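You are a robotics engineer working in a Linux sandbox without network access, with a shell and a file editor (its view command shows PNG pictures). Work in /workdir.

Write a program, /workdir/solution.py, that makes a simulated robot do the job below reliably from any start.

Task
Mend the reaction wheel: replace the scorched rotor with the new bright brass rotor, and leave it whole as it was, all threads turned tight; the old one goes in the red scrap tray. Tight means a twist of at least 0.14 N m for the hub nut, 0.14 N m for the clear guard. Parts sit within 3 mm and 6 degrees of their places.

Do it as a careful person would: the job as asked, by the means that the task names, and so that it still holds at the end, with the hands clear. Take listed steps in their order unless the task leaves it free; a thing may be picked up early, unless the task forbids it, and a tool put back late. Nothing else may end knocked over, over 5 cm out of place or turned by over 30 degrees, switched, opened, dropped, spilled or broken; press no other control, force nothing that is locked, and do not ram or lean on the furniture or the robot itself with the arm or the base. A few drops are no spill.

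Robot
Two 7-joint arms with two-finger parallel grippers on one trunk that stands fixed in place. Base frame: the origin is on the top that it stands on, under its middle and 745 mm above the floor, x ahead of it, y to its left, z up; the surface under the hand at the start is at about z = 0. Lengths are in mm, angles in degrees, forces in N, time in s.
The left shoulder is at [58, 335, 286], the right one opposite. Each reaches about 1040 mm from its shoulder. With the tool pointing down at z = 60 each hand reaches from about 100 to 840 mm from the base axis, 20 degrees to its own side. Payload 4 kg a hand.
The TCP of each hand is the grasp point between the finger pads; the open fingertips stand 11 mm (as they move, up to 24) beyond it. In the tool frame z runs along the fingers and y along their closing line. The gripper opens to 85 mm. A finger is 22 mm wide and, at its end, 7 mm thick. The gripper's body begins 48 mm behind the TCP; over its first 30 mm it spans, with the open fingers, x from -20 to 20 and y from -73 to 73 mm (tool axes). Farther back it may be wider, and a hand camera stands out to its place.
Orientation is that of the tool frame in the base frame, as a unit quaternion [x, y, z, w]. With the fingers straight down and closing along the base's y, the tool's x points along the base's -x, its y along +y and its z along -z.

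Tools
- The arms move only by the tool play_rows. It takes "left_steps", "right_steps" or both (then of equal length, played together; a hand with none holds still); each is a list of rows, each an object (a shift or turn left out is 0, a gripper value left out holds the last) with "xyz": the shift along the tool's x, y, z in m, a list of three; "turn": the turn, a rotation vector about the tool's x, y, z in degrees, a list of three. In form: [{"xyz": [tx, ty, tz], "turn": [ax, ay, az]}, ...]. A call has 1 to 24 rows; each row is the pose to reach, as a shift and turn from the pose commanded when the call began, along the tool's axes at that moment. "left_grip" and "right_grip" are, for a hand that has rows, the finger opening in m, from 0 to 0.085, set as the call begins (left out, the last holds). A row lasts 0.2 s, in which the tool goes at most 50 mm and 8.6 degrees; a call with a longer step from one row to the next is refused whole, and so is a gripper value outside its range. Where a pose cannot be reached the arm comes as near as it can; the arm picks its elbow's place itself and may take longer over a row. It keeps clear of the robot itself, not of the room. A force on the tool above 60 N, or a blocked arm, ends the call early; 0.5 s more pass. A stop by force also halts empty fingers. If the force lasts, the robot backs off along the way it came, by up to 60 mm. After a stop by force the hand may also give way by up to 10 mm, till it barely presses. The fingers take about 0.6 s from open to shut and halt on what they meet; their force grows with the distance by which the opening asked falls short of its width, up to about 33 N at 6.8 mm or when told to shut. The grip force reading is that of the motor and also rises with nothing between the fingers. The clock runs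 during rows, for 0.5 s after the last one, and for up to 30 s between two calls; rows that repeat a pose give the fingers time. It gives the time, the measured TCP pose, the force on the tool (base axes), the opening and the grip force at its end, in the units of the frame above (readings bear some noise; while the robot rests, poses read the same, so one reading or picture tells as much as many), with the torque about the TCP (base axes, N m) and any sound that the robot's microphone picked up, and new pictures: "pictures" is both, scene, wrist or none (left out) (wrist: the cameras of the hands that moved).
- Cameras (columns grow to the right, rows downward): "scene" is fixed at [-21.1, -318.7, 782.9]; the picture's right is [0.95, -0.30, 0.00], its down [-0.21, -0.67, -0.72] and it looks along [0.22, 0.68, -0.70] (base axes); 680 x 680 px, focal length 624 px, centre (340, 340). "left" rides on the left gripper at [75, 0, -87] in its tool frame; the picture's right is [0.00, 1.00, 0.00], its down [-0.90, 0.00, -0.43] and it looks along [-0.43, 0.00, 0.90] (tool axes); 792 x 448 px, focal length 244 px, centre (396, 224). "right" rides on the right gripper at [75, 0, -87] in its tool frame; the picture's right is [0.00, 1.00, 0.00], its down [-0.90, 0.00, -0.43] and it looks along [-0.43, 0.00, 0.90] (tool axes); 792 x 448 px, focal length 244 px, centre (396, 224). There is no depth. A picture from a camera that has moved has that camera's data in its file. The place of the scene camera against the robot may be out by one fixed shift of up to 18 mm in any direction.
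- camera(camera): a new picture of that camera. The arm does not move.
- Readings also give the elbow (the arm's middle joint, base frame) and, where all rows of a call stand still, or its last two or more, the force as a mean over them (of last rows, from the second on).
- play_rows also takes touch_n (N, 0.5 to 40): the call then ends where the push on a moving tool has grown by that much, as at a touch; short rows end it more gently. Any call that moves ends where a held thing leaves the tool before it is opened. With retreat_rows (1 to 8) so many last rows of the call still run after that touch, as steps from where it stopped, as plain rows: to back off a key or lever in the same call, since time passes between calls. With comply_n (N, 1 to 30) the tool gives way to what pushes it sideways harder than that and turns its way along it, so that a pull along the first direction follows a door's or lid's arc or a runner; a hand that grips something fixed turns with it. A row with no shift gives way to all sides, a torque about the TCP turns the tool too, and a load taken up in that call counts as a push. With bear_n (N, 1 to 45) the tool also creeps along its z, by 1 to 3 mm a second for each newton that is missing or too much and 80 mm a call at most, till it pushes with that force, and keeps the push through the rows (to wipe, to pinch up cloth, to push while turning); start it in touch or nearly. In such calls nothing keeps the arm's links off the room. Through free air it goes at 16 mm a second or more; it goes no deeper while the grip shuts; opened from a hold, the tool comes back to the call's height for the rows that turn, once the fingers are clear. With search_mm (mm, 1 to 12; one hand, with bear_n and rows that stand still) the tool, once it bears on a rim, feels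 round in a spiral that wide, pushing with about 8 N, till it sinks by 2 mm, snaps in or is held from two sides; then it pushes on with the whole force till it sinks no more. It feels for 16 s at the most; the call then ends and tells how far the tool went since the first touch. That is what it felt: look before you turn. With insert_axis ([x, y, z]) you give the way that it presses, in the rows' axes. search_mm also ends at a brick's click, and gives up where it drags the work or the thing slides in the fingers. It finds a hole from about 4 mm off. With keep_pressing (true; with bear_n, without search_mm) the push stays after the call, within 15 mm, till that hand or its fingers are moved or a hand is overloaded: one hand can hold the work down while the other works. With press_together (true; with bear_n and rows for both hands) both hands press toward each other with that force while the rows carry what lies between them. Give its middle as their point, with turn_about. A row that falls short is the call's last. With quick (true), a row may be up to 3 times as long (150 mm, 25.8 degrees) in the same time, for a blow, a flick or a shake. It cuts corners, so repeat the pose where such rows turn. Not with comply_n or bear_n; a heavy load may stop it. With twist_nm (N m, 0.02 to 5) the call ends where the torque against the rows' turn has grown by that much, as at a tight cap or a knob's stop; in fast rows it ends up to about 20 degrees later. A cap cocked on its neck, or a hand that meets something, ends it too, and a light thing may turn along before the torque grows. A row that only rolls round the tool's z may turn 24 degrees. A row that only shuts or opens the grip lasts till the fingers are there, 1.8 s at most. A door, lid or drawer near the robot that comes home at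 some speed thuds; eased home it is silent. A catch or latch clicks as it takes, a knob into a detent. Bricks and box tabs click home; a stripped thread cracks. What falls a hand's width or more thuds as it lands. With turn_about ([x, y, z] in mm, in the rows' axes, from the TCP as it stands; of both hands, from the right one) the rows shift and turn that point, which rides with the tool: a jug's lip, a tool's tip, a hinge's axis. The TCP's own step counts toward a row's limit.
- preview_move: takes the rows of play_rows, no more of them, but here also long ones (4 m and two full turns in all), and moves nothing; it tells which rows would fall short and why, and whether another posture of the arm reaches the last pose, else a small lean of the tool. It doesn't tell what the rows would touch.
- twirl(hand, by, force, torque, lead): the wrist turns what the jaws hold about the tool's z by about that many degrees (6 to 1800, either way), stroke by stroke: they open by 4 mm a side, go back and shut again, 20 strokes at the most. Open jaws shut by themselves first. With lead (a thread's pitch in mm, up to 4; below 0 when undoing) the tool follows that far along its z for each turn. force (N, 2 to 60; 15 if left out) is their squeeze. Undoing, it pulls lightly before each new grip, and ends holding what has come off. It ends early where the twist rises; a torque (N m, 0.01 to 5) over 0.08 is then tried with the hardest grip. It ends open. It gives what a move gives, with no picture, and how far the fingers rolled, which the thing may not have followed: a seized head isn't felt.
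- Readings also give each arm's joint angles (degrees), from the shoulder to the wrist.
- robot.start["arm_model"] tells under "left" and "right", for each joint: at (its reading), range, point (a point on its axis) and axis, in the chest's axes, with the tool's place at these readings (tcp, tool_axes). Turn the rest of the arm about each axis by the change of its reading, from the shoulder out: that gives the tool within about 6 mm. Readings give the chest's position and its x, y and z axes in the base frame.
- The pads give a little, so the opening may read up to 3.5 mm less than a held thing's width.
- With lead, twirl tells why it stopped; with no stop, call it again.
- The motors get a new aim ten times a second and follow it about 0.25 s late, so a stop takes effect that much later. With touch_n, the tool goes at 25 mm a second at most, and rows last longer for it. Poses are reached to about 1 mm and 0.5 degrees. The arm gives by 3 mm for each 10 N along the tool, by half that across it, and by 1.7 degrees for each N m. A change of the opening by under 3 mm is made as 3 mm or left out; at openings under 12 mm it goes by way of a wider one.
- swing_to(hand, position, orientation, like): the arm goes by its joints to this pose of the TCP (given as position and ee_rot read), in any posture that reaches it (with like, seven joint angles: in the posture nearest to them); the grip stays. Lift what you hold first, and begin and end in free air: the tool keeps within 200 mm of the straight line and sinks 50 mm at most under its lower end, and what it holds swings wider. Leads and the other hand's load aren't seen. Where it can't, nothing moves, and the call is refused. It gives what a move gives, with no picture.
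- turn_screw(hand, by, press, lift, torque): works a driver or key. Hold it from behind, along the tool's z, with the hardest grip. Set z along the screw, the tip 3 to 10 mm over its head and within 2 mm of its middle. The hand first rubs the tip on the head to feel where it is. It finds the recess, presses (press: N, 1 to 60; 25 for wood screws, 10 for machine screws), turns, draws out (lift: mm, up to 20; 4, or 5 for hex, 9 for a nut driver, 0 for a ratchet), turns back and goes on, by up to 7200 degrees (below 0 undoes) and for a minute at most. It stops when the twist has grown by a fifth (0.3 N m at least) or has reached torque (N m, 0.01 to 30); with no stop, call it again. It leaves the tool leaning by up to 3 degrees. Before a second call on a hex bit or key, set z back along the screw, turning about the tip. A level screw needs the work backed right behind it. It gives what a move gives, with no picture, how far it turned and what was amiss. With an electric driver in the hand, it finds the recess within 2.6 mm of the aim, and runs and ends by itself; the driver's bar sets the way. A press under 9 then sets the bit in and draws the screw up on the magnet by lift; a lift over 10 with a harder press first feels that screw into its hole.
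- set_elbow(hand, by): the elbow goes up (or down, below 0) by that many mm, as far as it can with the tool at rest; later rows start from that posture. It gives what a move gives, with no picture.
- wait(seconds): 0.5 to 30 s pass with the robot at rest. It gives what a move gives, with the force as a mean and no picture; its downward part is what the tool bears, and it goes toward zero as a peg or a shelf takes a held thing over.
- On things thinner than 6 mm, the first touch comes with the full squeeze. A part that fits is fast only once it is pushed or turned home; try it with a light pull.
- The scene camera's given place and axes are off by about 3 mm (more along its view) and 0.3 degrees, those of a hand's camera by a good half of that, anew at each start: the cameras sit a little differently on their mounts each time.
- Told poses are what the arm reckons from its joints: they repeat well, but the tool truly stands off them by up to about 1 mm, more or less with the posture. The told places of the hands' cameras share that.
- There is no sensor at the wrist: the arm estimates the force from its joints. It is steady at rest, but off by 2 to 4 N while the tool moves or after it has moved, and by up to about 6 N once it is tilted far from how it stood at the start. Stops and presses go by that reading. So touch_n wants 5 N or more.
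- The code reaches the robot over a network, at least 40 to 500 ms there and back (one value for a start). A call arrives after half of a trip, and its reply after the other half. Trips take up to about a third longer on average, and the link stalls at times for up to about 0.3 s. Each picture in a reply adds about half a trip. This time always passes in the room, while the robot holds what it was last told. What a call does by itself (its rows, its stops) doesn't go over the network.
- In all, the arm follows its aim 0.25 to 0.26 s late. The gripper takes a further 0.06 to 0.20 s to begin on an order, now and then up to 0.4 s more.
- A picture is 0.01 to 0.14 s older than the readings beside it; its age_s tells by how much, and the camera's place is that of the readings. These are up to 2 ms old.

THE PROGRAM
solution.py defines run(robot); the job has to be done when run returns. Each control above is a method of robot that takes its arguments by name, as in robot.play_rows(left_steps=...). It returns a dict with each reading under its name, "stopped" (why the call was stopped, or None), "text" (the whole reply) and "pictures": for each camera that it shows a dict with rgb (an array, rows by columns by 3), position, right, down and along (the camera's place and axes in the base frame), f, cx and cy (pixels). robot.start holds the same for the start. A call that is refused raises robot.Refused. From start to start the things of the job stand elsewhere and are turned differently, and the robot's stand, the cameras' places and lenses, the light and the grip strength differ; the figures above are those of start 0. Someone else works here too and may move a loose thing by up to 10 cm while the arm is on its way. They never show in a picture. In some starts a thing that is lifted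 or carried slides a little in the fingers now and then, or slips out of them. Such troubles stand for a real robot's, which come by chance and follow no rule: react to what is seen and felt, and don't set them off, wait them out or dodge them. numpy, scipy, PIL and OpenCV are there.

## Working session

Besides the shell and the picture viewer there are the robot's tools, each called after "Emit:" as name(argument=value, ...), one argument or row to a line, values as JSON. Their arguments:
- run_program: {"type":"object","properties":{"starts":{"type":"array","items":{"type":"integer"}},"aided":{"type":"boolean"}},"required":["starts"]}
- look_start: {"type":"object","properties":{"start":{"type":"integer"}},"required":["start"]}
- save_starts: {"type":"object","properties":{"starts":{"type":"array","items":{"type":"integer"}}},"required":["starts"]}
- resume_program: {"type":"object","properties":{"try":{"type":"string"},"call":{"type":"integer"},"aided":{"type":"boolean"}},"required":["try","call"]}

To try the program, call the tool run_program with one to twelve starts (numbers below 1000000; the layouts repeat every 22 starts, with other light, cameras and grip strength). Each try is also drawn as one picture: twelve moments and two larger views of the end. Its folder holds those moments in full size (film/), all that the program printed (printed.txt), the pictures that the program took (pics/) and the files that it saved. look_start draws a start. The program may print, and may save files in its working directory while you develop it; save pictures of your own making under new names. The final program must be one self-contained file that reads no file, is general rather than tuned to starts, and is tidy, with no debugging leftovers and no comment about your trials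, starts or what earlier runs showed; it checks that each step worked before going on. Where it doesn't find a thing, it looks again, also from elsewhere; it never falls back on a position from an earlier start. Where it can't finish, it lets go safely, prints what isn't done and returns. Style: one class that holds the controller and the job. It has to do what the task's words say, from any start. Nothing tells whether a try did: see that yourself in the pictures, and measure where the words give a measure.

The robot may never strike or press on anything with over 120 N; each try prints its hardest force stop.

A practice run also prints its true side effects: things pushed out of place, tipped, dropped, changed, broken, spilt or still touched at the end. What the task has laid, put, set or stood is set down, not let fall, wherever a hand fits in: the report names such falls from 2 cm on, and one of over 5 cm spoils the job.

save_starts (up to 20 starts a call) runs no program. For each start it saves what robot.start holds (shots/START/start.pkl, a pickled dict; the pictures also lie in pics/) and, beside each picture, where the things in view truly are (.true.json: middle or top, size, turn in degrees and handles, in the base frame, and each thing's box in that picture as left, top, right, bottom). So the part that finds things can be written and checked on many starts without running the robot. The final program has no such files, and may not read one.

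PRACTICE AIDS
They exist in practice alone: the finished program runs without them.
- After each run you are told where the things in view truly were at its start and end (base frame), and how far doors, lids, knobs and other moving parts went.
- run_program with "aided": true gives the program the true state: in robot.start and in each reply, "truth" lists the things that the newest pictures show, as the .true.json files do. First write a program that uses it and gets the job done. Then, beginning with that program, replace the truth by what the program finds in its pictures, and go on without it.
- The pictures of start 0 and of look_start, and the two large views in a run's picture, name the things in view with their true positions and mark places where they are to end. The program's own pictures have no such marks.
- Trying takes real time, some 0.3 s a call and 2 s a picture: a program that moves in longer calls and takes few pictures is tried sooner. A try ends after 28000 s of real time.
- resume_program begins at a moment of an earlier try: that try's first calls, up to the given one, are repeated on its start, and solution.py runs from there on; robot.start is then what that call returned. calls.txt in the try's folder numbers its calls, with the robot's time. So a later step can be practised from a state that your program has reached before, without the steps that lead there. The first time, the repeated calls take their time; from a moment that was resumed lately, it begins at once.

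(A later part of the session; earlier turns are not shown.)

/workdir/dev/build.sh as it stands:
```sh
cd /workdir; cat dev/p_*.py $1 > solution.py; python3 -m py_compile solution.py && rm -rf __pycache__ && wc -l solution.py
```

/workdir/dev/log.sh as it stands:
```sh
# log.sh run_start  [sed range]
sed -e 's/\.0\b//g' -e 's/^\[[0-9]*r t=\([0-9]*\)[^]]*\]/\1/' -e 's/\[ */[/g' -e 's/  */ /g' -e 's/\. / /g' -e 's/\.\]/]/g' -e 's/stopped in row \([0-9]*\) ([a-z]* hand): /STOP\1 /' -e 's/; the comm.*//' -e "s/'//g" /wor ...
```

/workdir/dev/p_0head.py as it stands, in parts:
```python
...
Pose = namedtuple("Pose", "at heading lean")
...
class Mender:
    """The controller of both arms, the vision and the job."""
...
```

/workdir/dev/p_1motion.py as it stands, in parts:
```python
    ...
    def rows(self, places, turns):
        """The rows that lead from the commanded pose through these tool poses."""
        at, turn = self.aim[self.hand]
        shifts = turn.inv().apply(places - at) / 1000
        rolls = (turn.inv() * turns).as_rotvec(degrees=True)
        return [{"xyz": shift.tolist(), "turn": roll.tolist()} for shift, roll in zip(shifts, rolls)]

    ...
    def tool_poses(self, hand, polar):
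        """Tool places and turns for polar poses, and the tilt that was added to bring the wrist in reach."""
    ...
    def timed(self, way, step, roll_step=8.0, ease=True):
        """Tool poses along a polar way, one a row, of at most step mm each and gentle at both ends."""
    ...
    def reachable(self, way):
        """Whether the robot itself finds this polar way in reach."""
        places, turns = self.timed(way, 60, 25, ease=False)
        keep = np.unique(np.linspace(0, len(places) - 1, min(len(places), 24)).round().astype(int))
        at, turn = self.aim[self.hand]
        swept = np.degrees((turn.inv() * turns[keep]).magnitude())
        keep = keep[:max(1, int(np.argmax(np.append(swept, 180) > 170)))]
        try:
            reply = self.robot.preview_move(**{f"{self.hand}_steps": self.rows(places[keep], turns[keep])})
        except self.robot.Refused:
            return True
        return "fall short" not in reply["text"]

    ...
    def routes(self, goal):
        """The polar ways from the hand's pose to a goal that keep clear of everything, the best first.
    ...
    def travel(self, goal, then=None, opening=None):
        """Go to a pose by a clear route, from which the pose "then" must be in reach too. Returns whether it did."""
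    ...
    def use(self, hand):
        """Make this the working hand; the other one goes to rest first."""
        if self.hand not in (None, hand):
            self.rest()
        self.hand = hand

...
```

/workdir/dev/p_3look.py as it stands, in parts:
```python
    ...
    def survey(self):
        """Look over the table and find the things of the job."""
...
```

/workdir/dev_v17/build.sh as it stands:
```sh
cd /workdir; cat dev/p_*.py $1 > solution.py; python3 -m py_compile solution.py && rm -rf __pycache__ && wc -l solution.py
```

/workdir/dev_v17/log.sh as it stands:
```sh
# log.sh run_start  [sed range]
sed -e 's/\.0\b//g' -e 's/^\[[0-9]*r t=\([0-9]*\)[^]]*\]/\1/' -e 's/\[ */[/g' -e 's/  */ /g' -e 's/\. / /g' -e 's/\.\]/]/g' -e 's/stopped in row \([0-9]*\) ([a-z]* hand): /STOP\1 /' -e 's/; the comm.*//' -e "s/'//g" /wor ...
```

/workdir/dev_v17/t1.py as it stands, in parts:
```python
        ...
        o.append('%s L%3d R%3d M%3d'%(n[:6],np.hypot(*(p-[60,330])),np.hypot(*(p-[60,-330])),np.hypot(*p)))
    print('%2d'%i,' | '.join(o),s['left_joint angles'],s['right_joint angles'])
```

```bash
cd /workdir; sh dev/log.sh 018_start3 170 | grep -v -E " play | rise |outline|see_wheel|wheel \[|roll|let_go|lower|comes_along" | awk '$1>400 && $1<560' | cut -c1-150; sh dev/log.sh 018_start1 220 | grep -v -E " play | rise |see_wheel|wheel \[|roll|let_go|lower|comes_along" | awk '$1>560 && $1<720' | cut -c1-200 | head -70
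```

```text
407 < set_down True
407 > take_off scorched rotor
409 > take scorched rotor [243.4 321.9 30 ] 78.87
423 > scrap
423 > park (left, 0)
423 > hover [364.4 -140.6 0 ] ([364.4 -140.6 21.6],2,0) (24, 50, 90, 160)
423 < hover False
423 > hover [316.4 -172.6 0 ] ([316.4 -172.6 21.6],2,0) (24, 50, 90, 160)
434 < hover True
434 > vacant  .
434 < vacant .
434 > set_down [316.4 -172.6 0 ] 1.58 0
445 < set_down True
445 > fetch scorched rotor left 0
453 > sight_part scorched rotor ([317.1 -173.2 21.6],-63,0)
453 > hover [317.1 -173.2 0 ] ([317.1 -173.2 21.6],-63,0)
453 not reachable [-62.9 564.9 81.6 0 0 ]
453 not reachable [-62.9 564.9 81.6 0 0 ]
453 not reachable [-62.9 564.9 81.6 0 0 ]
453 not reachable [-62.9 564.9 81.6 0 0 ]
453 not reachable [-62.9 564.9 81.6 0 0 ]
453 not reachable [-62.9 564.9 121.6 0 0 ]
453 not reachable [-62.9 564.9 121.6 0 0 ]
453 not reachable [-62.9 564.9 121.6 0 0 ]
453 not reachable [-62.9 564.9 121.6 0 0 ]
453 not reachable [-62.9 564.9 121.6 0 0 ]
453 not reachable [-62.9 564.9 181.6 0 0 ]
453 not reachable [-62.9 564.9 181.6 0 0 ]
453 not reachable [-62.9 564.9 181.6 0 0 ]
453 not reachable [-62.9 564.9 181.6 0 0 ]
453 not reachable [-62.9 564.9 181.6 0 0 ]
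453 < hover False
453 > seek scorched rotor
453 > hover [317.1 -173.2 0 ] ([317.1 -173.2 0 ],-63,0) (150, 220)
453 not reachable [-62.9 564.9 150 0 0 ]
453 not reachable [-62.9 564.9 150 0 0 ]
453 not reachable [-62.9 564.9 150 0 0 ]
453 not reachable [-62.9 564.9 150 0 0 ]
453 not reachable [-62.9 564.9 150 0 0 ]
465 < hover True
465 > see_part scorched rotor [317.1 -173.2 0 ] .
465 < see_part [319.5 -171.9 0 ]
465 < sight_part False
465 > sight_part scorched rotor ([319.5 -171.9 21.6],-63,0)
465 > hover [319.5 -171.9 0 ] ([319.5 -171.9 21.6],-63,0)
468 < hover True
468 > see_part scorched rotor [319.5 -171.9 0 ] .
468 < see_part [319.5 -172.5 0 ]
468 < sight_part .
468 > take scorched rotor [319.5 -172.5 0 ] -62.65 0
479 < fetch True
479 > sight_tray ([337.9 503.1 25.6],-18,0)
479 > hover [337.9 503.1 48 ] ([337.9 503.1 25.6],-18,0) (40, 110)
479 not reachable [43.6 285.1 65.6 -61.6 0 ]
479 not reachable [43.6 285.1 65.6 -61.6 0 ]
479 not reachable [43.6 285.1 65.6 -61.6 0 ]
479 not reachable [43.6 285.1 65.6 -61.6 0 ]
479 not reachable [43.6 285.1 65.6 -61.6 0 ]
479 not reachable [49.1 272.2 65.6 -67.2 0 ]
479 not reachable [49.1 272.2 65.6 -67.2 0 ]
479 not reachable [49.1 272.2 65.6 -67.2 0 ]
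479 not reachable [49.1 272.2 65.6 -67.2 0 ]
479 not reachable [49.1 272.2 65.6 -67.2 0 ]
479 not reachable [37.4 304.8 65.6 -55.4 0 ]
479 not reachable [37.4 304.8 65.6 -55.4 0 ]
479 not reachable [37.4 304.8 65.6 -55.4 0 ]
479 not reachable [37.4 304.8 65.6 -55.4 0 ]
479 not reachable [37.4 304.8 65.6 -55.4 0 ]
479 not reachable [43.6 285.1 135.6 -61.6 0 ]
479 not reachable [43.6 285.1 135.6 -61.6 0 ]
479 not reachable [43.6 285.1 135.6 -61.6 0 ]
479 not reachable [43.6 285.1 135.6 -61.6 0 ]
479 not reachable [43.6 285.1 135.6 -61.6 0 ]
479 not reachable [49.1 272.2 135.6 -67.2 0 ]
479 not reachable [49.1 272.2 135.6 -67.2 0 ]
479 not reachable [49.1 272.2 135.6 -67.2 0 ]
479 not reachable [49.1 272.2 135.6 -67.2 0 ]
479 not reachable [49.1 272.2 135.6 -67.2 0 ]
479 not reachable [37.4 304.8 135.6 -55.4 0 ]
479 not reachable [37.4 304.8 135.6 -55.4 0 ]
479 not reachable [37.4 304.8 135.6 -55.4 0 ]
479 not reachable [37.4 304.8 135.6 -55.4 0 ]
479 not reachable [37.4 304.8 135.6 -55.4 0 ]
479 < hover False
479 > hover [337.9 503.1 48 ] ([337.9 503.1 25.6],-18,0) (150, 200, 260)
479 not reachable [43.6 285.1 175.6 -61.6 0 ]
479 not reachable [43.6 285.1 175.6 -61.6 0 ]
479 not reachable [43.6 285.1 175.6 -61.6 0 ]
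479 not reachable [43.6 285.1 175.6 -61.6 0 ]
479 not reachable [43.6 285.1 175.6 -61.6 0 ]
479 not reachable [49.1 272.2 175.6 -67.2 0 ]
479 not reachable [49.1 272.2 175.6 -67.2 0 ]
479 not reachable [49.1 272.2 175.6 -67.2 0 ]
479 not reachable [49.1 272.2 175.6 -67.2 0 ]
479 not reachable [49.1 272.2 175.6 -67.2 0 ]
479 not reachable [37.4 304.8 175.6 -55.4 0 ]
479 not reachable [37.4 304.8 175.6 -55.4 0 ]
479 not reachable [37.4 304.8 175.6 -55.4 0 ]
479 not reachable [37.4 304.8 175.6 -55.4 0 ]
479 not reachable [37.4 304.8 175.6 -55.4 0 ]
479 not reachable [43.6 285.1 225.6 -61.6 0 ]
479 not reachable [43.6 285.1 225.6 -61.6 0 ]
479 not reachable [43.6 285.1 225.6 -61.6 0 ]
479 not reachable [43.6 285.1 225.6 -61.6 0 ]
479 not reachable [43.6 285.1 225.6 -61.6 0 ]
479 not reachable [49.1 272.2 225.6 -67.2 0 ]
479 not reachable [49.1 272.2 225.6 -67.2 0 ]
479 not reachable [49.1 272.2 225.6 -67.2 0 ]
479 not reachable [49.1 272.2 225.6 -67.2 0 ]
479 not reachable [49.1 272.2 225.6 -67.2 0 ]
479 not reachable [37.4 304.8 225.6 -55.4 0 ]
479 not reachable [37.4 304.8 225.6 -55.4 0 ]
479 not reachable [37.4 304.8 225.6 -55.4 0 ]
479 not reachable [37.4 304.8 225.6 -55.4 0 ]
479 not reachable [37.4 304.8 225.6 -55.4 0 ]
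479 not reachable [43.6 285.1 285.6 -61.6 0 ]
479 not reachable [43.6 285.1 285.6 -61.6 0 ]
479 not reachable [43.6 285.1 285.6 -61.6 0 ]
479 not reachable [43.6 285.1 285.6 -61.6 0 ]
479 not reachable [43.6 285.1 285.6 -61.6 0 ]
479 not reachable [49.1 272.2 285.6 -67.2 0 ]
479 not reachable [49.1 272.2 285.6 -67.2 0 ]
479 not reachable [49.1 272.2 285.6 -67.2 0 ]
479 not reachable [49.1 272.2 285.6 -67.2 0 ]
479 not reachable [49.1 272.2 285.6 -67.2 0 ]
479 not reachable [37.4 304.8 285.6 -55.4 0 ]
479 not reachable [37.4 304.8 285.6 -55.4 0 ]
479 not reachable [37.4 304.8 285.6 -55.4 0 ]
479 not reachable [37.4 304.8 285.6 -55.4 0 ]
479 not reachable [37.4 304.8 285.6 -55.4 0 ]
479 < hover False
479 > recover .
479 > park
479 > hover [396.4 371.4 0 ] ([396.7 371.4 21.6],7,0) (24, 50, 90, 160)
479 not reachable [7 264 45.6 0 0 ]
479 not reachable [7 264 45.6 0 0 ]
479 not reachable [7 264 45.6 0 0 ]
479 not reachable [7 264 45.6 0 0 ]
479 not reachable [7 264 45.6 0 0 ]
479 not reachable [7 301.5 45.6 0 0 ]
479 not reachable [7 301.5 45.6 0 0 ]
479 not reachable [7 301.5 45.6 0 0 ]
479 not reachable [7 301.5 45.6 0 0 ]
479 not reachable [7 301.5 45.6 0 0 ]
479 not reachable [7 264 71.6 0 0 ]
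479 not reachable [7 264 71.6 0 0 ]
479 not reachable [7 264 71.6 0 0 ]
479 not reachable [7 264 71.6 0 0 ]
479 not reachable [7 264 71.6 0 0 ]
479 not reachable [7 234 71.6 0 0 ]
479 not reachable [7 234 71.6 0 0 ]
479 not reachable [7 234 71.6 0 0 ]
479 not reachable [7 234 71.6 0 0 ]
479 not reachable [7 234 71.6 0 0 ]
479 not reachable [7 301.5 71.6 0 0 ]
479 not reachable [7 301.5 71.6 0 0 ]
479 not reachable [7 301.5 71.6 0 0 ]
479 not reachable [7 301.5 71.6 0 0 ]
479 not reachable [7 301.5 71.6 0 0 ]
479 not reachable [7 264 111.6 0 0 ]
479 not reachable [7 264 111.6 0 0 ]
479 not reachable [7 264 111.6 0 0 ]
479 not reachable [7 264 111.6 0 0 ]
479 not reachable [7 264 111.6 0 0 ]
479 not reachable [7 234 111.6 0 0 ]
479 not reachable [7 234 111.6 0 0 ]
479 not reachable [7 234 111.6 0 0 ]
479 not reachable [7 234 111.6 0 0 ]
479 not reachable [7 234 111.6 0 0 ]
479 not reachable [7 301.5 111.6 0 0 ]
479 not reachable [7 301.5 111.6 0 0 ]
479 not reachable [7 301.5 111.6 0 0 ]
479 not reachable [7 301.5 111.6 0 0 ]
479 not reachable [7 301.5 111.6 0 0 ]
479 not reachable [7 264 181.6 0 0 ]
479 not reachable [7 264 181.6 0 0 ]
479 not reachable [7 264 181.6 0 0 ]
479 not reachable [7 264 181.6 0 0 ]
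479 not reachable [7 264 181.6 0 0 ]
479 not reachable [7 234 181.6 0 0 ]
479 not reachable [7 234 181.6 0 0 ]
479 not reachable [7 234 181.6 0 0 ]
479 not reachable [7 234 181.6 0 0 ]
479 not reachable [7 234 181.6 0 0 ]
479 not reachable [7 301.5 181.6 0 0 ]
479 not reachable [7 301.5 181.6 0 0 ]
479 not reachable [7 301.5 181.6 0 0 ]
479 not reachable [7 301.5 181.6 0 0 ]
479 not reachable [7 301.5 181.6 0 0 ]
479 < hover False
479 > hover [444.4 403.4 0 ] ([444.7 403.5 21.6],11,0) (24, 50, 90, 160)
479 not reachable [10.8 316.4 45.6 0 0 ]
479 not reachable [10.8 316.4 45.6 0 0 ]
479 not reachable [10.8 316.4 45.6 0 0 ]
479 not reachable [10.8 316.4 45.6 0 0 ]
479 not reachable [10.8 316.4 45.6 0 0 ]
479 not reachable [10.8 353.9 45.6 0 0 ]
479 not reachable [10.8 353.9 45.6 0 0 ]
479 not reachable [10.8 353.9 45.6 0 0 ]
479 not reachable [10.8 353.9 45.6 0 0 ]
479 not reachable [10.8 353.9 45.6 0 0 ]
479 not reachable [10.8 316.4 71.6 0 0 ]
479 not reachable [10.8 316.4 71.6 0 0 ]
479 not reachable [10.8 316.4 71.6 0 0 ]
479 not reachable [10.8 316.4 71.6 0 0 ]
479 not reachable [10.8 316.4 71.6 0 0 ]
479 not reachable [10.8 286.4 71.6 0 0 ]
479 not reachable [10.8 286.4 71.6 0 0 ]
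479 not reachable [10.8 286.4 71.6 0 0 ]
479 not reachable [10.8 286.4 71.6 0 0 ]
479 not reachable [10.8 286.4 71.6 0 0 ]
479 not reachable [10.8 353.9 71.6 0 0 ]
479 not reachable [10.8 353.9 71.6 0 0 ]
479 not reachable [10.8 353.9 71.6 0 0 ]
479 not reachable [10.8 353.9 71.6 0 0 ]
479 not reachable [10.8 353.9 71.6 0 0 ]
479 not reachable [10.8 316.4 111.6 0 0 ]
479 not reachable [10.8 316.4 111.6 0 0 ]
479 not reachable [10.8 316.4 111.6 0 0 ]
479 not reachable [10.8 316.4 111.6 0 0 ]
479 not reachable [10.8 316.4 111.6 0 0 ]
479 not reachable [10.8 286.4 111.6 0 0 ]
479 not reachable [10.8 286.4 111.6 0 0 ]
479 not reachable [10.8 286.4 111.6 0 0 ]
479 not reachable [10.8 286.4 111.6 0 0 ]
479 not reachable [10.8 286.4 111.6 0 0 ]
479 not reachable [10.8 353.9 111.6 0 0 ]
479 not reachable [10.8 353.9 111.6 0 0 ]
479 not reachable [10.8 353.9 111.6 0 0 ]
479 not reachable [10.8 353.9 111.6 0 0 ]
479 not reachable [10.8 353.9 111.6 0 0 ]
479 not reachable [10.8 316.4 181.6 0 0 ]
479 not reachable [10.8 316.4 181.6 0 0 ]
479 not reachable [10.8 316.4 181.6 0 0 ]
479 not reachable [10.8 316.4 181.6 0 0 ]
479 not reachable [10.8 316.4 181.6 0 0 ]
479 not reachable [10.8 286.4 181.6 0 0 ]
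479 not reachable [10.8 286.4 181.6 0 0 ]
479 not reachable [10.8 286.4 181.6 0 0 ]
479 not reachable [10.8 286.4 181.6 0 0 ]
479 not reachable [10.8 286.4 181.6 0 0 ]
479 not reachable [10.8 353.9 181.6 0 0 ]
479 not reachable [10.8 353.9 181.6 0 0 ]
479 not reachable [10.8 353.9 181.6 0 0 ]
479 not reachable [10.8 353.9 181.6 0 0 ]
479 not reachable [10.8 353.9 181.6 0 0 ]
479 < hover False
479 > hover [380.4 339.4 0 ] ([380.7 339.4 21.6],2,0) (24, 50, 90, 160)
479 not reachable [1.7 283 45.6 0 0 ]
479 not reachable [1.7 283 45.6 0 0 ]
479 not reachable [1.7 283 45.6 0 0 ]
479 not reachable [1.7 283 45.6 0 0 ]
479 not reachable [1.7 283 45.6 0 0 ]
479 not reachable [1.7 245.5 71.6 0 0 ]
479 not reachable [1.7 245.5 71.6 0 0 ]
479 not reachable [1.7 245.5 71.6 0 0 ]
479 not reachable [1.7 245.5 71.6 0 0 ]
479 not reachable [1.7 245.5 71.6 0 0 ]
479 not reachable [1.7 283 71.6 0 0 ]
479 not reachable [1.7 283 71.6 0 0 ]
479 not reachable [1.7 283 71.6 0 0 ]
479 not reachable [1.7 283 71.6 0 0 ]
479 not reachable [1.7 283 71.6 0 0 ]
479 not reachable [1.7 245.5 111.6 0 0 ]
479 not reachable [1.7 245.5 111.6 0 0 ]
479 not reachable [1.7 245.5 111.6 0 0 ]
479 not reachable [1.7 245.5 111.6 0 0 ]
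479 not reachable [1.7 245.5 111.6 0 0 ]
479 not reachable [1.7 215.5 111.6 0 0 ]
479 not reachable [1.7 215.5 111.6 0 0 ]
479 not reachable [1.7 215.5 111.6 0 0 ]
479 not reachable [1.7 215.5 111.6 0 0 ]
479 not reachable [1.7 215.5 111.6 0 0 ]
479 not reachable [1.7 283 111.6 0 0 ]
479 not reachable [1.7 283 111.6 0 0 ]
479 not reachable [1.7 283 111.6 0 0 ]
479 not reachable [1.7 283 111.6 0 0 ]
479 not reachable [1.7 283 111.6 0 0 ]
479 not reachable [1.7 245.5 181.6 0 0 ]
479 not reachable [1.7 245.5 181.6 0 0 ]
479 not reachable [1.7 245.5 181.6 0 0 ]
479 not reachable [1.7 245.5 181.6 0 0 ]
479 not reachable [1.7 245.5 181.6 0 0 ]
479 not reachable [1.7 215.5 181.6 0 0 ]
479 not reachable [1.7 215.5 181.6 0 0 ]
479 not reachable [1.7 215.5 181.6 0 0 ]
479 not reachable [1.7 215.5 181.6 0 0 ]
479 not reachable [1.7 215.5 181.6 0 0 ]
479 not reachable [1.7 283 181.6 0 0 ]
479 not reachable [1.7 283 181.6 0 0 ]
479 not reachable [1.7 283 181.6 0 0 ]
479 not reachable [1.7 283 181.6 0 0 ]
479 not reachable [1.7 283 181.6 0 0 ]
479 < hover False
479 > hover [412.4 403.4 0 ] ([412.7 403.5 21.6],12,0) (24, 50, 90, 160)
479 not reachable [11.8 322.5 45.6 0 0 ]
479 not reachable [11.8 322.5 45.6 0 0 ]
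479 not reachable [11.8 322.5 45.6 0 0 ]
479 not reachable [11.8 322.5 45.6 0 0 ]
479 not reachable [11.8 322.5 45.6 0 0 ]
479 not reachable [11.8 285 71.6 0 0 ]
479 not reachable [11.8 285 71.6 0 0 ]
479 not reachable [11.8 285 71.6 0 0 ]
479 not reachable [11.8 285 71.6 0 0 ]
479 not reachable [11.8 285 71.6 0 0 ]
479 not reachable [11.8 255 71.6 0 0 ]
479 not reachable [11.8 255 71.6 0 0 ]
479 not reachable [11.8 255 71.6 0 0 ]
479 not reachable [11.8 255 71.6 0 0 ]
479 not reachable [11.8 255 71.6 0 0 ]
479 not reachable [11.8 322.5 71.6 0 0 ]
479 not reachable [11.8 322.5 71.6 0 0 ]
479 not reachable [11.8 322.5 71.6 0 0 ]
479 not reachable [11.8 322.5 71.6 0 0 ]
479 not reachable [11.8 322.5 71.6 0 0 ]
479 not reachable [11.8 285 111.6 0 0 ]
479 not reachable [11.8 285 111.6 0 0 ]
479 not reachable [11.8 285 111.6 0 0 ]
479 not reachable [11.8 285 111.6 0 0 ]
479 not reachable [11.8 285 111.6 0 0 ]
479 not reachable [11.8 255 111.6 0 0 ]
479 not reachable [11.8 255 111.6 0 0 ]
479 not reachable [11.8 255 111.6 0 0 ]
479 not reachable [11.8 255 111.6 0 0 ]
479 not reachable [11.8 255 111.6 0 0 ]
479 not reachable [11.8 322.5 111.6 0 0 ]
479 not reachable [11.8 322.5 111.6 0 0 ]
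479 not reachable [11.8 322.5 111.6 0 0 ]
479 not reachable [11.8 322.5 111.6 0 0 ]
479 not reachable [11.8 322.5 111.6 0 0 ]
479 not reachable [11.8 285 181.6 0 0 ]
479 not reachable [11.8 285 181.6 0 0 ]
479 not reachable [11.8 285 181.6 0 0 ]
479 not reachable [11.8 285 181.6 0 0 ]
479 not reachable [11.8 285 181.6 0 0 ]
479 not reachable [11.8 255 181.6 0 0 ]
479 not reachable [11.8 255 181.6 0 0 ]
479 not reachable [11.8 255 181.6 0 0 ]
479 not reachable [11.8 255 181.6 0 0 ]
479 not reachable [11.8 255 181.6 0 0 ]
479 not reachable [11.8 322.5 181.6 0 0 ]
479 not reachable [11.8 322.5 181.6 0 0 ]
479 not reachable [11.8 322.5 181.6 0 0 ]
479 not reachable [11.8 322.5 181.6 0 0 ]
479 not reachable [11.8 322.5 181.6 0 0 ]
479 < hover False
479 > hover [364.4 371.4 0 ] ([364.7 371.4 21.6],-2,0) (24, 50, 90, 160)
479 not reachable [9.2 270.4 45.6 -11.4 0 ]
479 not reachable [9.2 270.4 45.6 -11.4 0 ]
479 not reachable [9.2 270.4 45.6 -11.4 0 ]
479 not reachable [9.2 270.4 45.6 -11.4 0 ]
479 not reachable [9.2 270.4 45.6 -11.4 0 ]
479 not reachable [11 233.7 71.6 -13.2 0 ]
479 not reachable [11 233.7 71.6 -13.2 0 ]
479 not reachable [11 233.7 71.6 -13.2 0 ]
479 not reachable [11 233.7 71.6 -13.2 0 ]
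479 not reachable [11 233.7 71.6 -13.2 0 ]
479 not reachable [12.9 204.6 71.6 -15.1 0 ]
479 not reachable [12.9 204.6 71.6 -15.1 0 ]
479 not reachable [12.9 204.6 71.6 -15.1 0 ]
479 not reachable [12.9 204.6 71.6 -15.1 0 ]
479 not reachable [12.9 204.6 71.6 -15.1 0 ]
479 not reachable [9.2 270.4 71.6 -11.4 0 ]
479 not reachable [9.2 270.4 71.6 -11.4 0 ]
479 not reachable [9.2 270.4 71.6 -11.4 0 ]
479 not reachable [9.2 270.4 71.6 -11.4 0 ]
479 not reachable [9.2 270.4 71.6 -11.4 0 ]
479 not reachable [11 233.7 111.6 -13.2 0 ]
479 not reachable [11 233.7 111.6 -13.2 0 ]
479 not reachable [11 233.7 111.6 -13.2 0 ]
479 not reachable [11 233.7 111.6 -13.2 0 ]
479 not reachable [11 233.7 111.6 -13.2 0 ]
479 not reachable [12.9 204.6 111.6 -15.1 0 ]
479 not reachable [12.9 204.6 111.6 -15.1 0 ]
479 not reachable [12.9 204.6 111.6 -15.1 0 ]
479 not reachable [12.9 204.6 111.6 -15.1 0 ]
479 not reachable [12.9 204.6 111.6 -15.1 0 ]
479 not reachable [9.2 270.4 111.6 -11.4 0 ]
479 not reachable [9.2 270.4 111.6 -11.4 0 ]
479 not reachable [9.2 270.4 111.6 -11.4 0 ]
479 not reachable [9.2 270.4 111.6 -11.4 0 ]
479 not reachable [9.2 270.4 111.6 -11.4 0 ]
479 not reachable [11 233.7 181.6 -13.2 0 ]
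479 not reachable [11 233.7 181.6 -13.2 0 ]
479 not reachable [11 233.7 181.6 -13.2 0 ]
479 not reachable [11 233.7 181.6 -13.2 0 ]
479 not reachable [11 233.7 181.6 -13.2 0 ]
479 not reachable [12.9 204.6 181.6 -15.1 0 ]
479 not reachable [12.9 204.6 181.6 -15.1 0 ]
479 not reachable [12.9 204.6 181.6 -15.1 0 ]
479 not reachable [12.9 204.6 181.6 -15.1 0 ]
479 not reachable [12.9 204.6 181.6 -15.1 0 ]
479 not reachable [9.2 270.4 181.6 -11.4 0 ]
479 not reachable [9.2 270.4 181.6 -11.4 0 ]
479 not reachable [9.2 270.4 181.6 -11.4 0 ]
479 not reachable [9.2 270.4 181.6 -11.4 0 ]
479 not reachable [9.2 270.4 181.6 -11.4 0 ]
479 < hover False
479 > hover [476.4 403.4 0 ] ([476.7 403.4 21.6],10,0) (24, 50, 90, 160)
479 not reachable [10 347.9 45.6 0 0 ]
479 not reachable [10 347.9 45.6 0 0 ]
479 not reachable [10 347.9 45.6 0 0 ]
479 not reachable [10 347.9 45.6 0 0 ]
479 not reachable [10 347.9 45.6 0 0 ]
479 not reachable [10 317.9 45.6 0 0 ]
479 not reachable [10 317.9 45.6 0 0 ]
479 not reachable [10 317.9 45.6 0 0 ]
479 not reachable [10 317.9 45.6 0 0 ]
479 not reachable [10 317.9 45.6 0 0 ]
479 not reachable [10 385.4 45.6 0 0 ]
479 not reachable [10 385.4 45.6 0 0 ]
479 not reachable [10 385.4 45.6 0 0 ]
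479 not reachable [10 385.4 45.6 0 0 ]
479 not reachable [10 385.4 45.6 0 0 ]
479 not reachable [10 347.9 71.6 0 0 ]
479 not reachable [10 347.9 71.6 0 0 ]
479 not reachable [10 347.9 71.6 0 0 ]
479 not reachable [10 347.9 71.6 0 0 ]
479 not reachable [10 347.9 71.6 0 0 ]
479 not reachable [10 317.9 71.6 0 0 ]
479 not reachable [10 317.9 71.6 0 0 ]
479 not reachable [10 317.9 71.6 0 0 ]
479 not reachable [10 317.9 71.6 0 0 ]
479 not reachable [10 317.9 71.6 0 0 ]
479 not reachable [10 385.4 71.6 0 0 ]
479 not reachable [10 385.4 71.6 0 0 ]
479 not reachable [10 385.4 71.6 0 0 ]
479 not reachable [10 385.4 71.6 0 0 ]
479 not reachable [10 385.4 71.6 0 0 ]
479 not reachable [10 347.9 111.6 0 0 ]
479 not reachable [10 347.9 111.6 0 0 ]
479 not reachable [10 347.9 111.6 0 0 ]
479 not reachable [10 347.9 111.6 0 0 ]
479 not reachable [10 347.9 111.6 0 0 ]
479 not reachable [10 317.9 111.6 0 0 ]
479 not reachable [10 317.9 111.6 0 0 ]
479 not reachable [10 317.9 111.6 0 0 ]
479 not reachable [10 317.9 111.6 0 0 ]
479 not reachable [10 317.9 111.6 0 0 ]
479 not reachable [10 385.4 111.6 0 0 ]
479 not reachable [10 385.4 111.6 0 0 ]
479 not reachable [10 385.4 111.6 0 0 ]
479 not reachable [10 385.4 111.6 0 0 ]
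479 not reachable [10 385.4 111.6 0 0 ]
479 not reachable [10 347.9 181.6 0 0 ]
479 not reachable [10 347.9 181.6 0 0 ]
479 not reachable [10 347.9 181.6 0 0 ]
479 not reachable [10 347.9 181.6 0 0 ]
479 not reachable [10 347.9 181.6 0 0 ]
479 not reachable [10 317.9 181.6 0 0 ]
479 not reachable [10 317.9 181.6 0 0 ]
479 not reachable [10 317.9 181.6 0 0 ]
479 not reachable [10 317.9 181.6 0 0 ]
479 not reachable [10 317.9 181.6 0 0 ]
479 not reachable [10 385.4 181.6 0 0 ]
479 not reachable [10 385.4 181.6 0 0 ]
479 not reachable [10 385.4 181.6 0 0 ]
479 not reachable [10 385.4 181.6 0 0 ]
479 not reachable [10 385.4 181.6 0 0 ]
479 < hover False
479 > recover .
479 > park
479 > hover [124.4 -92.6 0 ] ([124.4 -92.9 21.6],-81,0) (24, 50, 90, 160)
479 not reachable [-81.3 352.3 181.6 0 0 ]
479 not reachable [-81.3 352.3 181.6 0 0 ]
479 not reachable [-81.3 352.3 181.6 0 0 ]
479 not reachable [-81.3 352.3 181.6 0 0 ]
479 not reachable [-81.3 352.3 181.6 0 0 ]
561 < hover True
561 > see_part disc [464.8 302.3 0 ] .
561 > outline  (18, 0, 3) [464.8 306.6 0 ]
561 < outline (array([464 , 305.8, 0 ]), np.float64(0))
561 > hover [464.8 302.3 0 ] ([464.8 302.3 0 ],-74,0) (150, 220)
567 < hover True
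567 > see_part disc [464.8 302.3 0 ] .
567 > outline  (18, 0, 3) [464.8 306.6 0 ]
567 < outline (array([463.9, 305.9, 0 ]), np.float64(0))
567 > outline  (18, 0, 3) [382.4 415 4 ]
567 < outline (array([384.3, 414.4, 4 ]), np.float64(0.35))
591 > hover [381.7 -21.7] ([381.7 -21.7 0 ],-48,0) (150, 220)
597 < hover True
597 > see_part disc [381.7 -21.7] .
597 > outline  (18, 0, 3) [321 -121.3 0 ]
597 < outline (array([322.6, -119 , 0 ]), np.float64(0.19))
597 > outline  (18, 0, 3) [507.3 117 0 ]
597 < outline (array([503.4, 113.7, 0 ]), np.float64(0))
597 > outline  (18, 0, 3) [472.7 73.7 0 ]
597 < outline (array([470 , 79.6, 0 ]), np.float64(0.36))
604 > hover [381.7 -21.7] ([381.7 -21.7 0 ],-26,0) (150, 220)
607 < hover True
607 > see_part disc [381.7 -21.7] .
607 > outline  (18, 0, 3) [316.7 -121.3 0 ]
607 < outline (array([318.3, -120.5, 0 ]), np.float64(0.25))
607 > outline  (18, 0, 3) [498.7 108.3 0 ]
607 < outline (array([498.4, 105.6, 0 ]), np.float64(0.24))
607 > outline  (18, 0, 3) [468.3 73.7 0 ]
607 < outline (array([464.9, 76.5, 0 ]), np.float64(0.43))
607 > hover [299.3 -359.7] ([299.3 -359.7 0 ],-7,0) (150, 220)
614 < hover True
614 > see_part disc [299.3 -359.7] .
614 > outline  (18, 0, 3) [316.7 -381.3 0 ]
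614 < outline (array([316.1, -376.3, 0 ]), np.float64(0.29))
614 > outline  (18, 0, 3) [208.3 -498.3 0 ]
614 < outline (array([206.5, -497.6, 0 ]), np.float64(0.33))
614 > hover [299.3 -359.7] ([299.3 -359.7 0 ],63,0) (150, 220)
618 < hover True
618 > see_part disc [299.3 -359.7] .
618 > outline  (18, 0, 3) [225.7 -481 0 ]
618 < outline (array([225.5, -478.9, 0 ]), np.float64(0.31))
618 > hover [299.3 -359.7] ([299.3 -359.7 0 ],-77,0) (150, 220)
624 < hover True
624 > see_part disc [299.3 -359.7] .
633 > hover [295 -125.7] ([295 -125.7 0 ],-63,0) (150, 220)
641 < hover True
641 > see_part disc [295 -125.7] .
641 > outline  (18, 0, 3) [299.3 -173.3 0 ]
641 < outline (array([299.5, -172.4, 0 ]), np.float64(0))
641 > outline  (18, 0, 3) [321 -143 0]
641 < outline (array([317.1, -144.6, 0 ]), np.float64(0.26))
641 > outline  (18, 0, 3) [225.7 -112.7 0 ]
641 < outline (array([227.8, -109.5, 0 ]), np.float64(0.28))
641 > hover [295 -125.7] ([295 -125.7 0 ],7,0) (150, 220)
647 < hover True
647 > see_part disc [295 -125.7] .
647 > outline  (18, 0, 3) [321 -143 0]
647 < outline (array([318.1, -143.6, 0 ]), np.float64(0.32))
647 > outline  (18, 0, 3) [225.7 -112.7 0 ]
647 < outline (array([227.8, -109 , 0 ]), np.float64(0.22))
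647 > outline  (18, 0, 3) [290.7 -26 0 ]
647 < outline (array([296.1, -27.6, 0 ]), np.float64(0))
663 > hover [295 -125.7] ([295 -125.7 0 ],-29,0) (150, 220)
666 < hover True
666 > see_part disc [295 -125.7] .
666 > outline  (18, 0, 3) [316.7 -143 0 ]
666 < outline (array([315.5, -144.6, 0 ]), np.float64(0.39))
666 > outline  (18, 0, 3) [299.3 -173.3 0 ]
666 < outline (array([299.5, -171.5, 0 ]), np.float64(0.31))
666 > outline  (18, 0, 3) [225.7 -112.7 0 ]
```

```bash
cd /workdir
cat > dev/probe1.py <<'E'

np.set_printoptions(precision=0, suppress=True, linewidth=200)
def run(robot):
    m = Mender(robot); m.survey()
    print(m.wheel, m.tray, m.loose, m.leaflet, m.near, m.shoulder)
    m.use('left')
    print(m.travel(Pose(np.array([319.5, -172.5, 150]), -63, 0), opening=56), m.pose['left'].at)
    print(m.travel(Pose(np.array([319.5, -172.5, 45.6]), -63, 0), opening=56), m.pose['left'].at, m.now['left_joint angles'], m.now['right_joint angles'])
    goal = Pose(np.array([267, 527, 65.6]), -18, 0)
    for way in m.routes(goal)[:8]:
        places, turns = m.timed(way, 60, 25, ease=False)
        keep = np.unique(np.linspace(0, len(places) - 1, min(len(places), 24)).round().astype(int))
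        r = robot.preview_move(left_steps=m.rows(places[keep], turns[keep]))
        print(np.array(way)[1:-1].round().tolist()[:4]); print('   ', r['text'][:420].replace('\n', ' '))
        if 'fall short' in r['text']: print('   ', places[keep][::3].round().astype(int).tolist())
E
sh dev/build.sh dev/probe1.py
```

```text
1368 solution.py
```

Emit:
run_program(
  starts=[3],
  aided=true,
)

```text
start 3: the program ran to its end; ended at 33 s after 33 calls; force stops 0; side effects: none; picture: runs/019_start3/film.png
truly, at the start (base frame, mm): wheel motor base middle [247.0, 320.0, 34.0], turned -174.0 degrees; bright brass rotor middle [78.0, 194.0, 8.0], turned 75.0 degrees; encoder disc middle [247.0, 320.0, 52.0], turned -174.0 degrees; hub nut middle [247.0, 320.0, 65.0], turned -174.0 degrees; clear guard middle [247.0, 320.0, 55.0], turned -174.0 degrees; scorched rotor middle [247.0, 320.0, 38.0], turned -174.0 degrees; scrap top [340.0, 503.0, 4.0], turned -132.0 degrees; leaflet middle [365.0, 101.0, 133.0], turned -144.0 degrees; red scrap tray middle [340.0, 503.0, 15.0], turned -132.0 degrees
truly, at the end (base frame, mm): wheel motor base middle [247.0, 320.0, 34.0], turned -174.0 degrees; bright brass rotor middle [78.0, 194.0, 8.0], turned 75.0 degrees; encoder disc middle [247.0, 320.0, 52.0], turned -174.0 degrees; hub nut middle [247.0, 320.0, 65.0], turned -174.0 degrees; clear guard middle [247.0, 320.0, 55.0], turned -174.0 degrees; scorched rotor middle [247.0, 320.0, 38.0], turned -174.0 degrees; scrap top [340.0, 503.0, 4.0], turned -132.0 degrees
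[248. 320.   6.] [337. 503.  47.] {'brass rotor': array([ 76., 196.,   0.])} [307. 181. 216.] left {'left': array([ 60., 330., 286.]), 'right': array([  60., -330.,  286.])}
False [ 60. 640. 400.]
False [ 60. 640. 400.] [-81.4, -1.0, 8.7, 90.7, 0.2, 90.3, -0.1] [17.9, -17.3, -4.4, 103.2, -1.2, 94.2, -22.1]
[]
    every row is in reach
[[90.0, 310.0, 400.0, 0.0, 0.0], [44.0, 286.0, 400.0, -62.0, 0.0]]
    every row is in reach
[[90.0, 310.0, 400.0, 0.0, 0.0], [67.0, 298.0, 400.0, 0.0, 0.0], [45.0, 286.0, 400.0, -62.0, 0.0], [44.0, 286.0, 400.0, -62.0, 0.0]]
    every row is in reach
[[90.0, 310.0, 400.0, 0.0, 0.0], [89.0, 310.0, 400.0, 0.0, 0.0], [67.0, 298.0, 400.0, -62.0, 0.0], [44.0, 286.0, 400.0, -62.0, 0.0]]
    every row is in reach
[[90.0, 310.0, 400.0, 0.0, 0.0], [78.0, 304.0, 400.0, 0.0, 0.0], [55.0, 292.0, 400.0, -62.0, 0.0], [44.0, 286.0, 400.0, -62.0, 0.0]]
    every row is in reach
[[90.0, 310.0, 400.0, 0.0, 0.0], [78.0, 214.0, 400.0, 0.0, 0.0], [55.0, 202.0, 400.0, -62.0, 0.0], [44.0, 286.0, 400.0, -62.0, 0.0]]
    every row is in reach
[[90.0, 310.0, 400.0, 0.0, 0.0], [89.0, 220.0, 400.0, 0.0, 0.0], [67.0, 208.0, 400.0, -62.0, 0.0], [44.0, 286.0, 400.0, -62.0, 0.0]]
    every row is in reach
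[[90.0, 310.0, 400.0, 0.0, 0.0], [78.0, 200.0, 400.0, 0.0, 0.0], [55.0, 200.0, 400.0, -62.0, 0.0], [44.0, 286.0, 400.0, -62.0, 0.0]]
    every row is in reach
```

```bash
cd /workdir; cat > dev/probe1.py <<'E'

import pickle
np.set_printoptions(precision=0, suppress=True, linewidth=200)
def run(robot):
    m = Mender(robot); m.survey()
    out = []
    for hand, sg in (('left', -1), ('right', 1)):
        m.use(hand)
        m.travel(Pose(np.array([460, -330 * sg, 400.]), 0, 0), opening=56)
        for r in (240, 300, 380, 460, 540, 620, 700):
            for z in (25, 150, 300):
                for roll in (-90, 0, 90):
                    way = np.array([[sg * az, r, z, roll, 0] for az in np.r_[0, 20:130:5]])
                    way[1:, 3] = roll
                    places, turns, _ = m.tool_poses(hand, way)
                    try: t = robot.preview_move(**{hand + '_steps': m.rows(places, turns)})['text']
                    except robot.Refused as e: t = 'REF ' + str(e)
                    out.append((hand, way, t))
    pickle.dump((out, m.now), open('prev.pkl', 'wb'))
    for k in (3, 20, 40, 50, 90, 110): print(out[k][0], out[k][1][0], out[k][2][:500])
E
sh dev/build.sh dev/probe1.py
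```

```text
1373 solution.py
```

Emit:
run_program(
  starts=[3],
  aided=true,
)

```text
start 3: the program crashed; ended at 49 s after 84 calls; force stops 0; side effects: window handle2 is still touched; picture: runs/020_start3/film.png
truly, at the start (base frame, mm): wheel motor base middle [247.0, 320.0, 34.0], turned -174.0 degrees; bright brass rotor middle [78.0, 194.0, 8.0], turned 75.0 degrees; encoder disc middle [247.0, 320.0, 52.0], turned -174.0 degrees; hub nut middle [247.0, 320.0, 65.0], turned -174.0 degrees; clear guard middle [247.0, 320.0, 55.0], turned -174.0 degrees; scorched rotor middle [247.0, 320.0, 38.0], turned -174.0 degrees; scrap top [340.0, 503.0, 4.0], turned -132.0 degrees; leaflet middle [365.0, 101.0, 133.0], turned -144.0 degrees; red scrap tray middle [340.0, 503.0, 15.0], turned -132.0 degrees
truly, at the end (base frame, mm): wheel motor base middle [247.0, 320.0, 34.0], turned -174.0 degrees; bright brass rotor middle [78.0, 194.0, 8.0], turned 75.0 degrees; encoder disc middle [247.0, 320.0, 52.0], turned -174.0 degrees; hub nut middle [247.0, 320.0, 65.0], turned -174.0 degrees; clear guard middle [247.0, 320.0, 55.0], turned -174.0 degrees; scorched rotor middle [247.0, 320.0, 38.0], turned -174.0 degrees; scrap top [340.0, 503.0, 4.0], turned -132.0 degrees; window handle middle [484.0, -334.0, 532.0], turned to 0.0 degrees (shut 0.0, open 90.0); window sash middle [379.0, -545.0, 720.0], turned to -0.0 degrees (shut 0.0, open 80.0)
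truly, parts that move: window sash turns from 0 (shut) to 80 (open) degrees: -0 at the start, -0 to -0 on the way, -0 at the end; window handle turns from 0 (shut) to 90 (open) degrees: 0 at the start, 0 to 0 on the way, 0 at the end
Traceback (most recent call last):
  File "solution.py", line 1362, in run
    m.travel(Pose(np.array([460, -330 * sg, 400.]), 0, 0), opening=56)
    ~~~~~~~~^^^^^^^^^^^^^^^^^^^^^^^^^^^^^^^^^^^^^^^^^^^^^^^^^^^^^^^^^^
  File "solution.py", line 425, in travel
    raise Trouble("the arm met something on its way")
<run_path>.Trouble: the arm met something on its way
```

```bash
cd /workdir
python3 - <<'E'
s=open('/workdir/dev/probe1.py').read()
s=s.replace("        m.travel(Pose(np.array([460, -330 * sg, 400.]), 0, 0), opening=56)\n","        m.travel(Pose(np.array([330, -230 * sg, 400.]), 0, 0), opening=56)\n")
open('/workdir/dev/probe1.py','w').write(s)
E
sh dev/build.sh dev/probe1.py
```

```text
1373 solution.py
```

Emit:
run_program(
  starts=[3],
  aided=true,
)

```text
start 3: the program ran to its end; ended at 56 s after 147 calls; force stops 0; side effects: none; picture: runs/021_start3/film.png
truly, at the start (base frame, mm): wheel motor base middle [247.0, 320.0, 34.0], turned -174.0 degrees; bright brass rotor middle [78.0, 194.0, 8.0], turned 75.0 degrees; encoder disc middle [247.0, 320.0, 52.0], turned -174.0 degrees; hub nut middle [247.0, 320.0, 65.0], turned -174.0 degrees; clear guard middle [247.0, 320.0, 55.0], turned -174.0 degrees; scorched rotor middle [247.0, 320.0, 38.0], turned -174.0 degrees; scrap top [340.0, 503.0, 4.0], turned -132.0 degrees; leaflet middle [365.0, 101.0, 133.0], turned -144.0 degrees; red scrap tray middle [340.0, 503.0, 15.0], turned -132.0 degrees
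truly, at the end (base frame, mm): wheel motor base middle [247.0, 320.0, 34.0], turned -174.0 degrees; bright brass rotor middle [78.0, 194.0, 8.0], turned 75.0 degrees; encoder disc middle [247.0, 320.0, 52.0], turned -174.0 degrees; hub nut middle [247.0, 320.0, 65.0], turned -174.0 degrees; clear guard middle [247.0, 320.0, 55.0], turned -174.0 degrees; scorched rotor middle [247.0, 320.0, 38.0], turned -174.0 degrees; scrap top [340.0, 503.0, 4.0], turned -132.0 degrees
left [  0 240 150 -90   0] every row is in reach
left [  0 380  25  90   0] left hand would fall short: row 16, 17, 18, 19, 20, 21, 22, 23 (row 16: the arm would meet the robot's body; short by 6.0 mm and 1.0 degrees; another posture of the arm reaches the last pose)
left [  0 540 150   0   0] left hand would fall short: row 11, 12, 13, 14, 15, 16, 17, 18, 19, 20, 21, 22, 23 (row 11: the arm would meet the other arm; short by 7.0 mm and 1.0 degrees; another posture of the arm reaches the last pose)
left [  0 620 150  90   0] left hand would fall short: row 11, 12, 13, 14, 15, 16, 17, 18, 19, 20, 21, 22, 23 (row 11: the arm would meet the other arm; short by 44.0 mm and 4.0 degrees; another posture of the arm reaches the last pose)
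right [  0 460  25 -90   0] right hand would fall short: row 22 (row 22: the arm would meet the robot's body; short by 40.0 mm and 5.0 degrees; another posture of the arm reaches the last pose)
right [  0 620  25  90   0] right hand would fall short: row 14, 15, 16, 17, 18, 19, 20, 21, 22, 23 (row 14: the arm would meet the robot's body; short by 36.0 mm and 4.0 degrees; another posture of the arm reaches the last pose)
```

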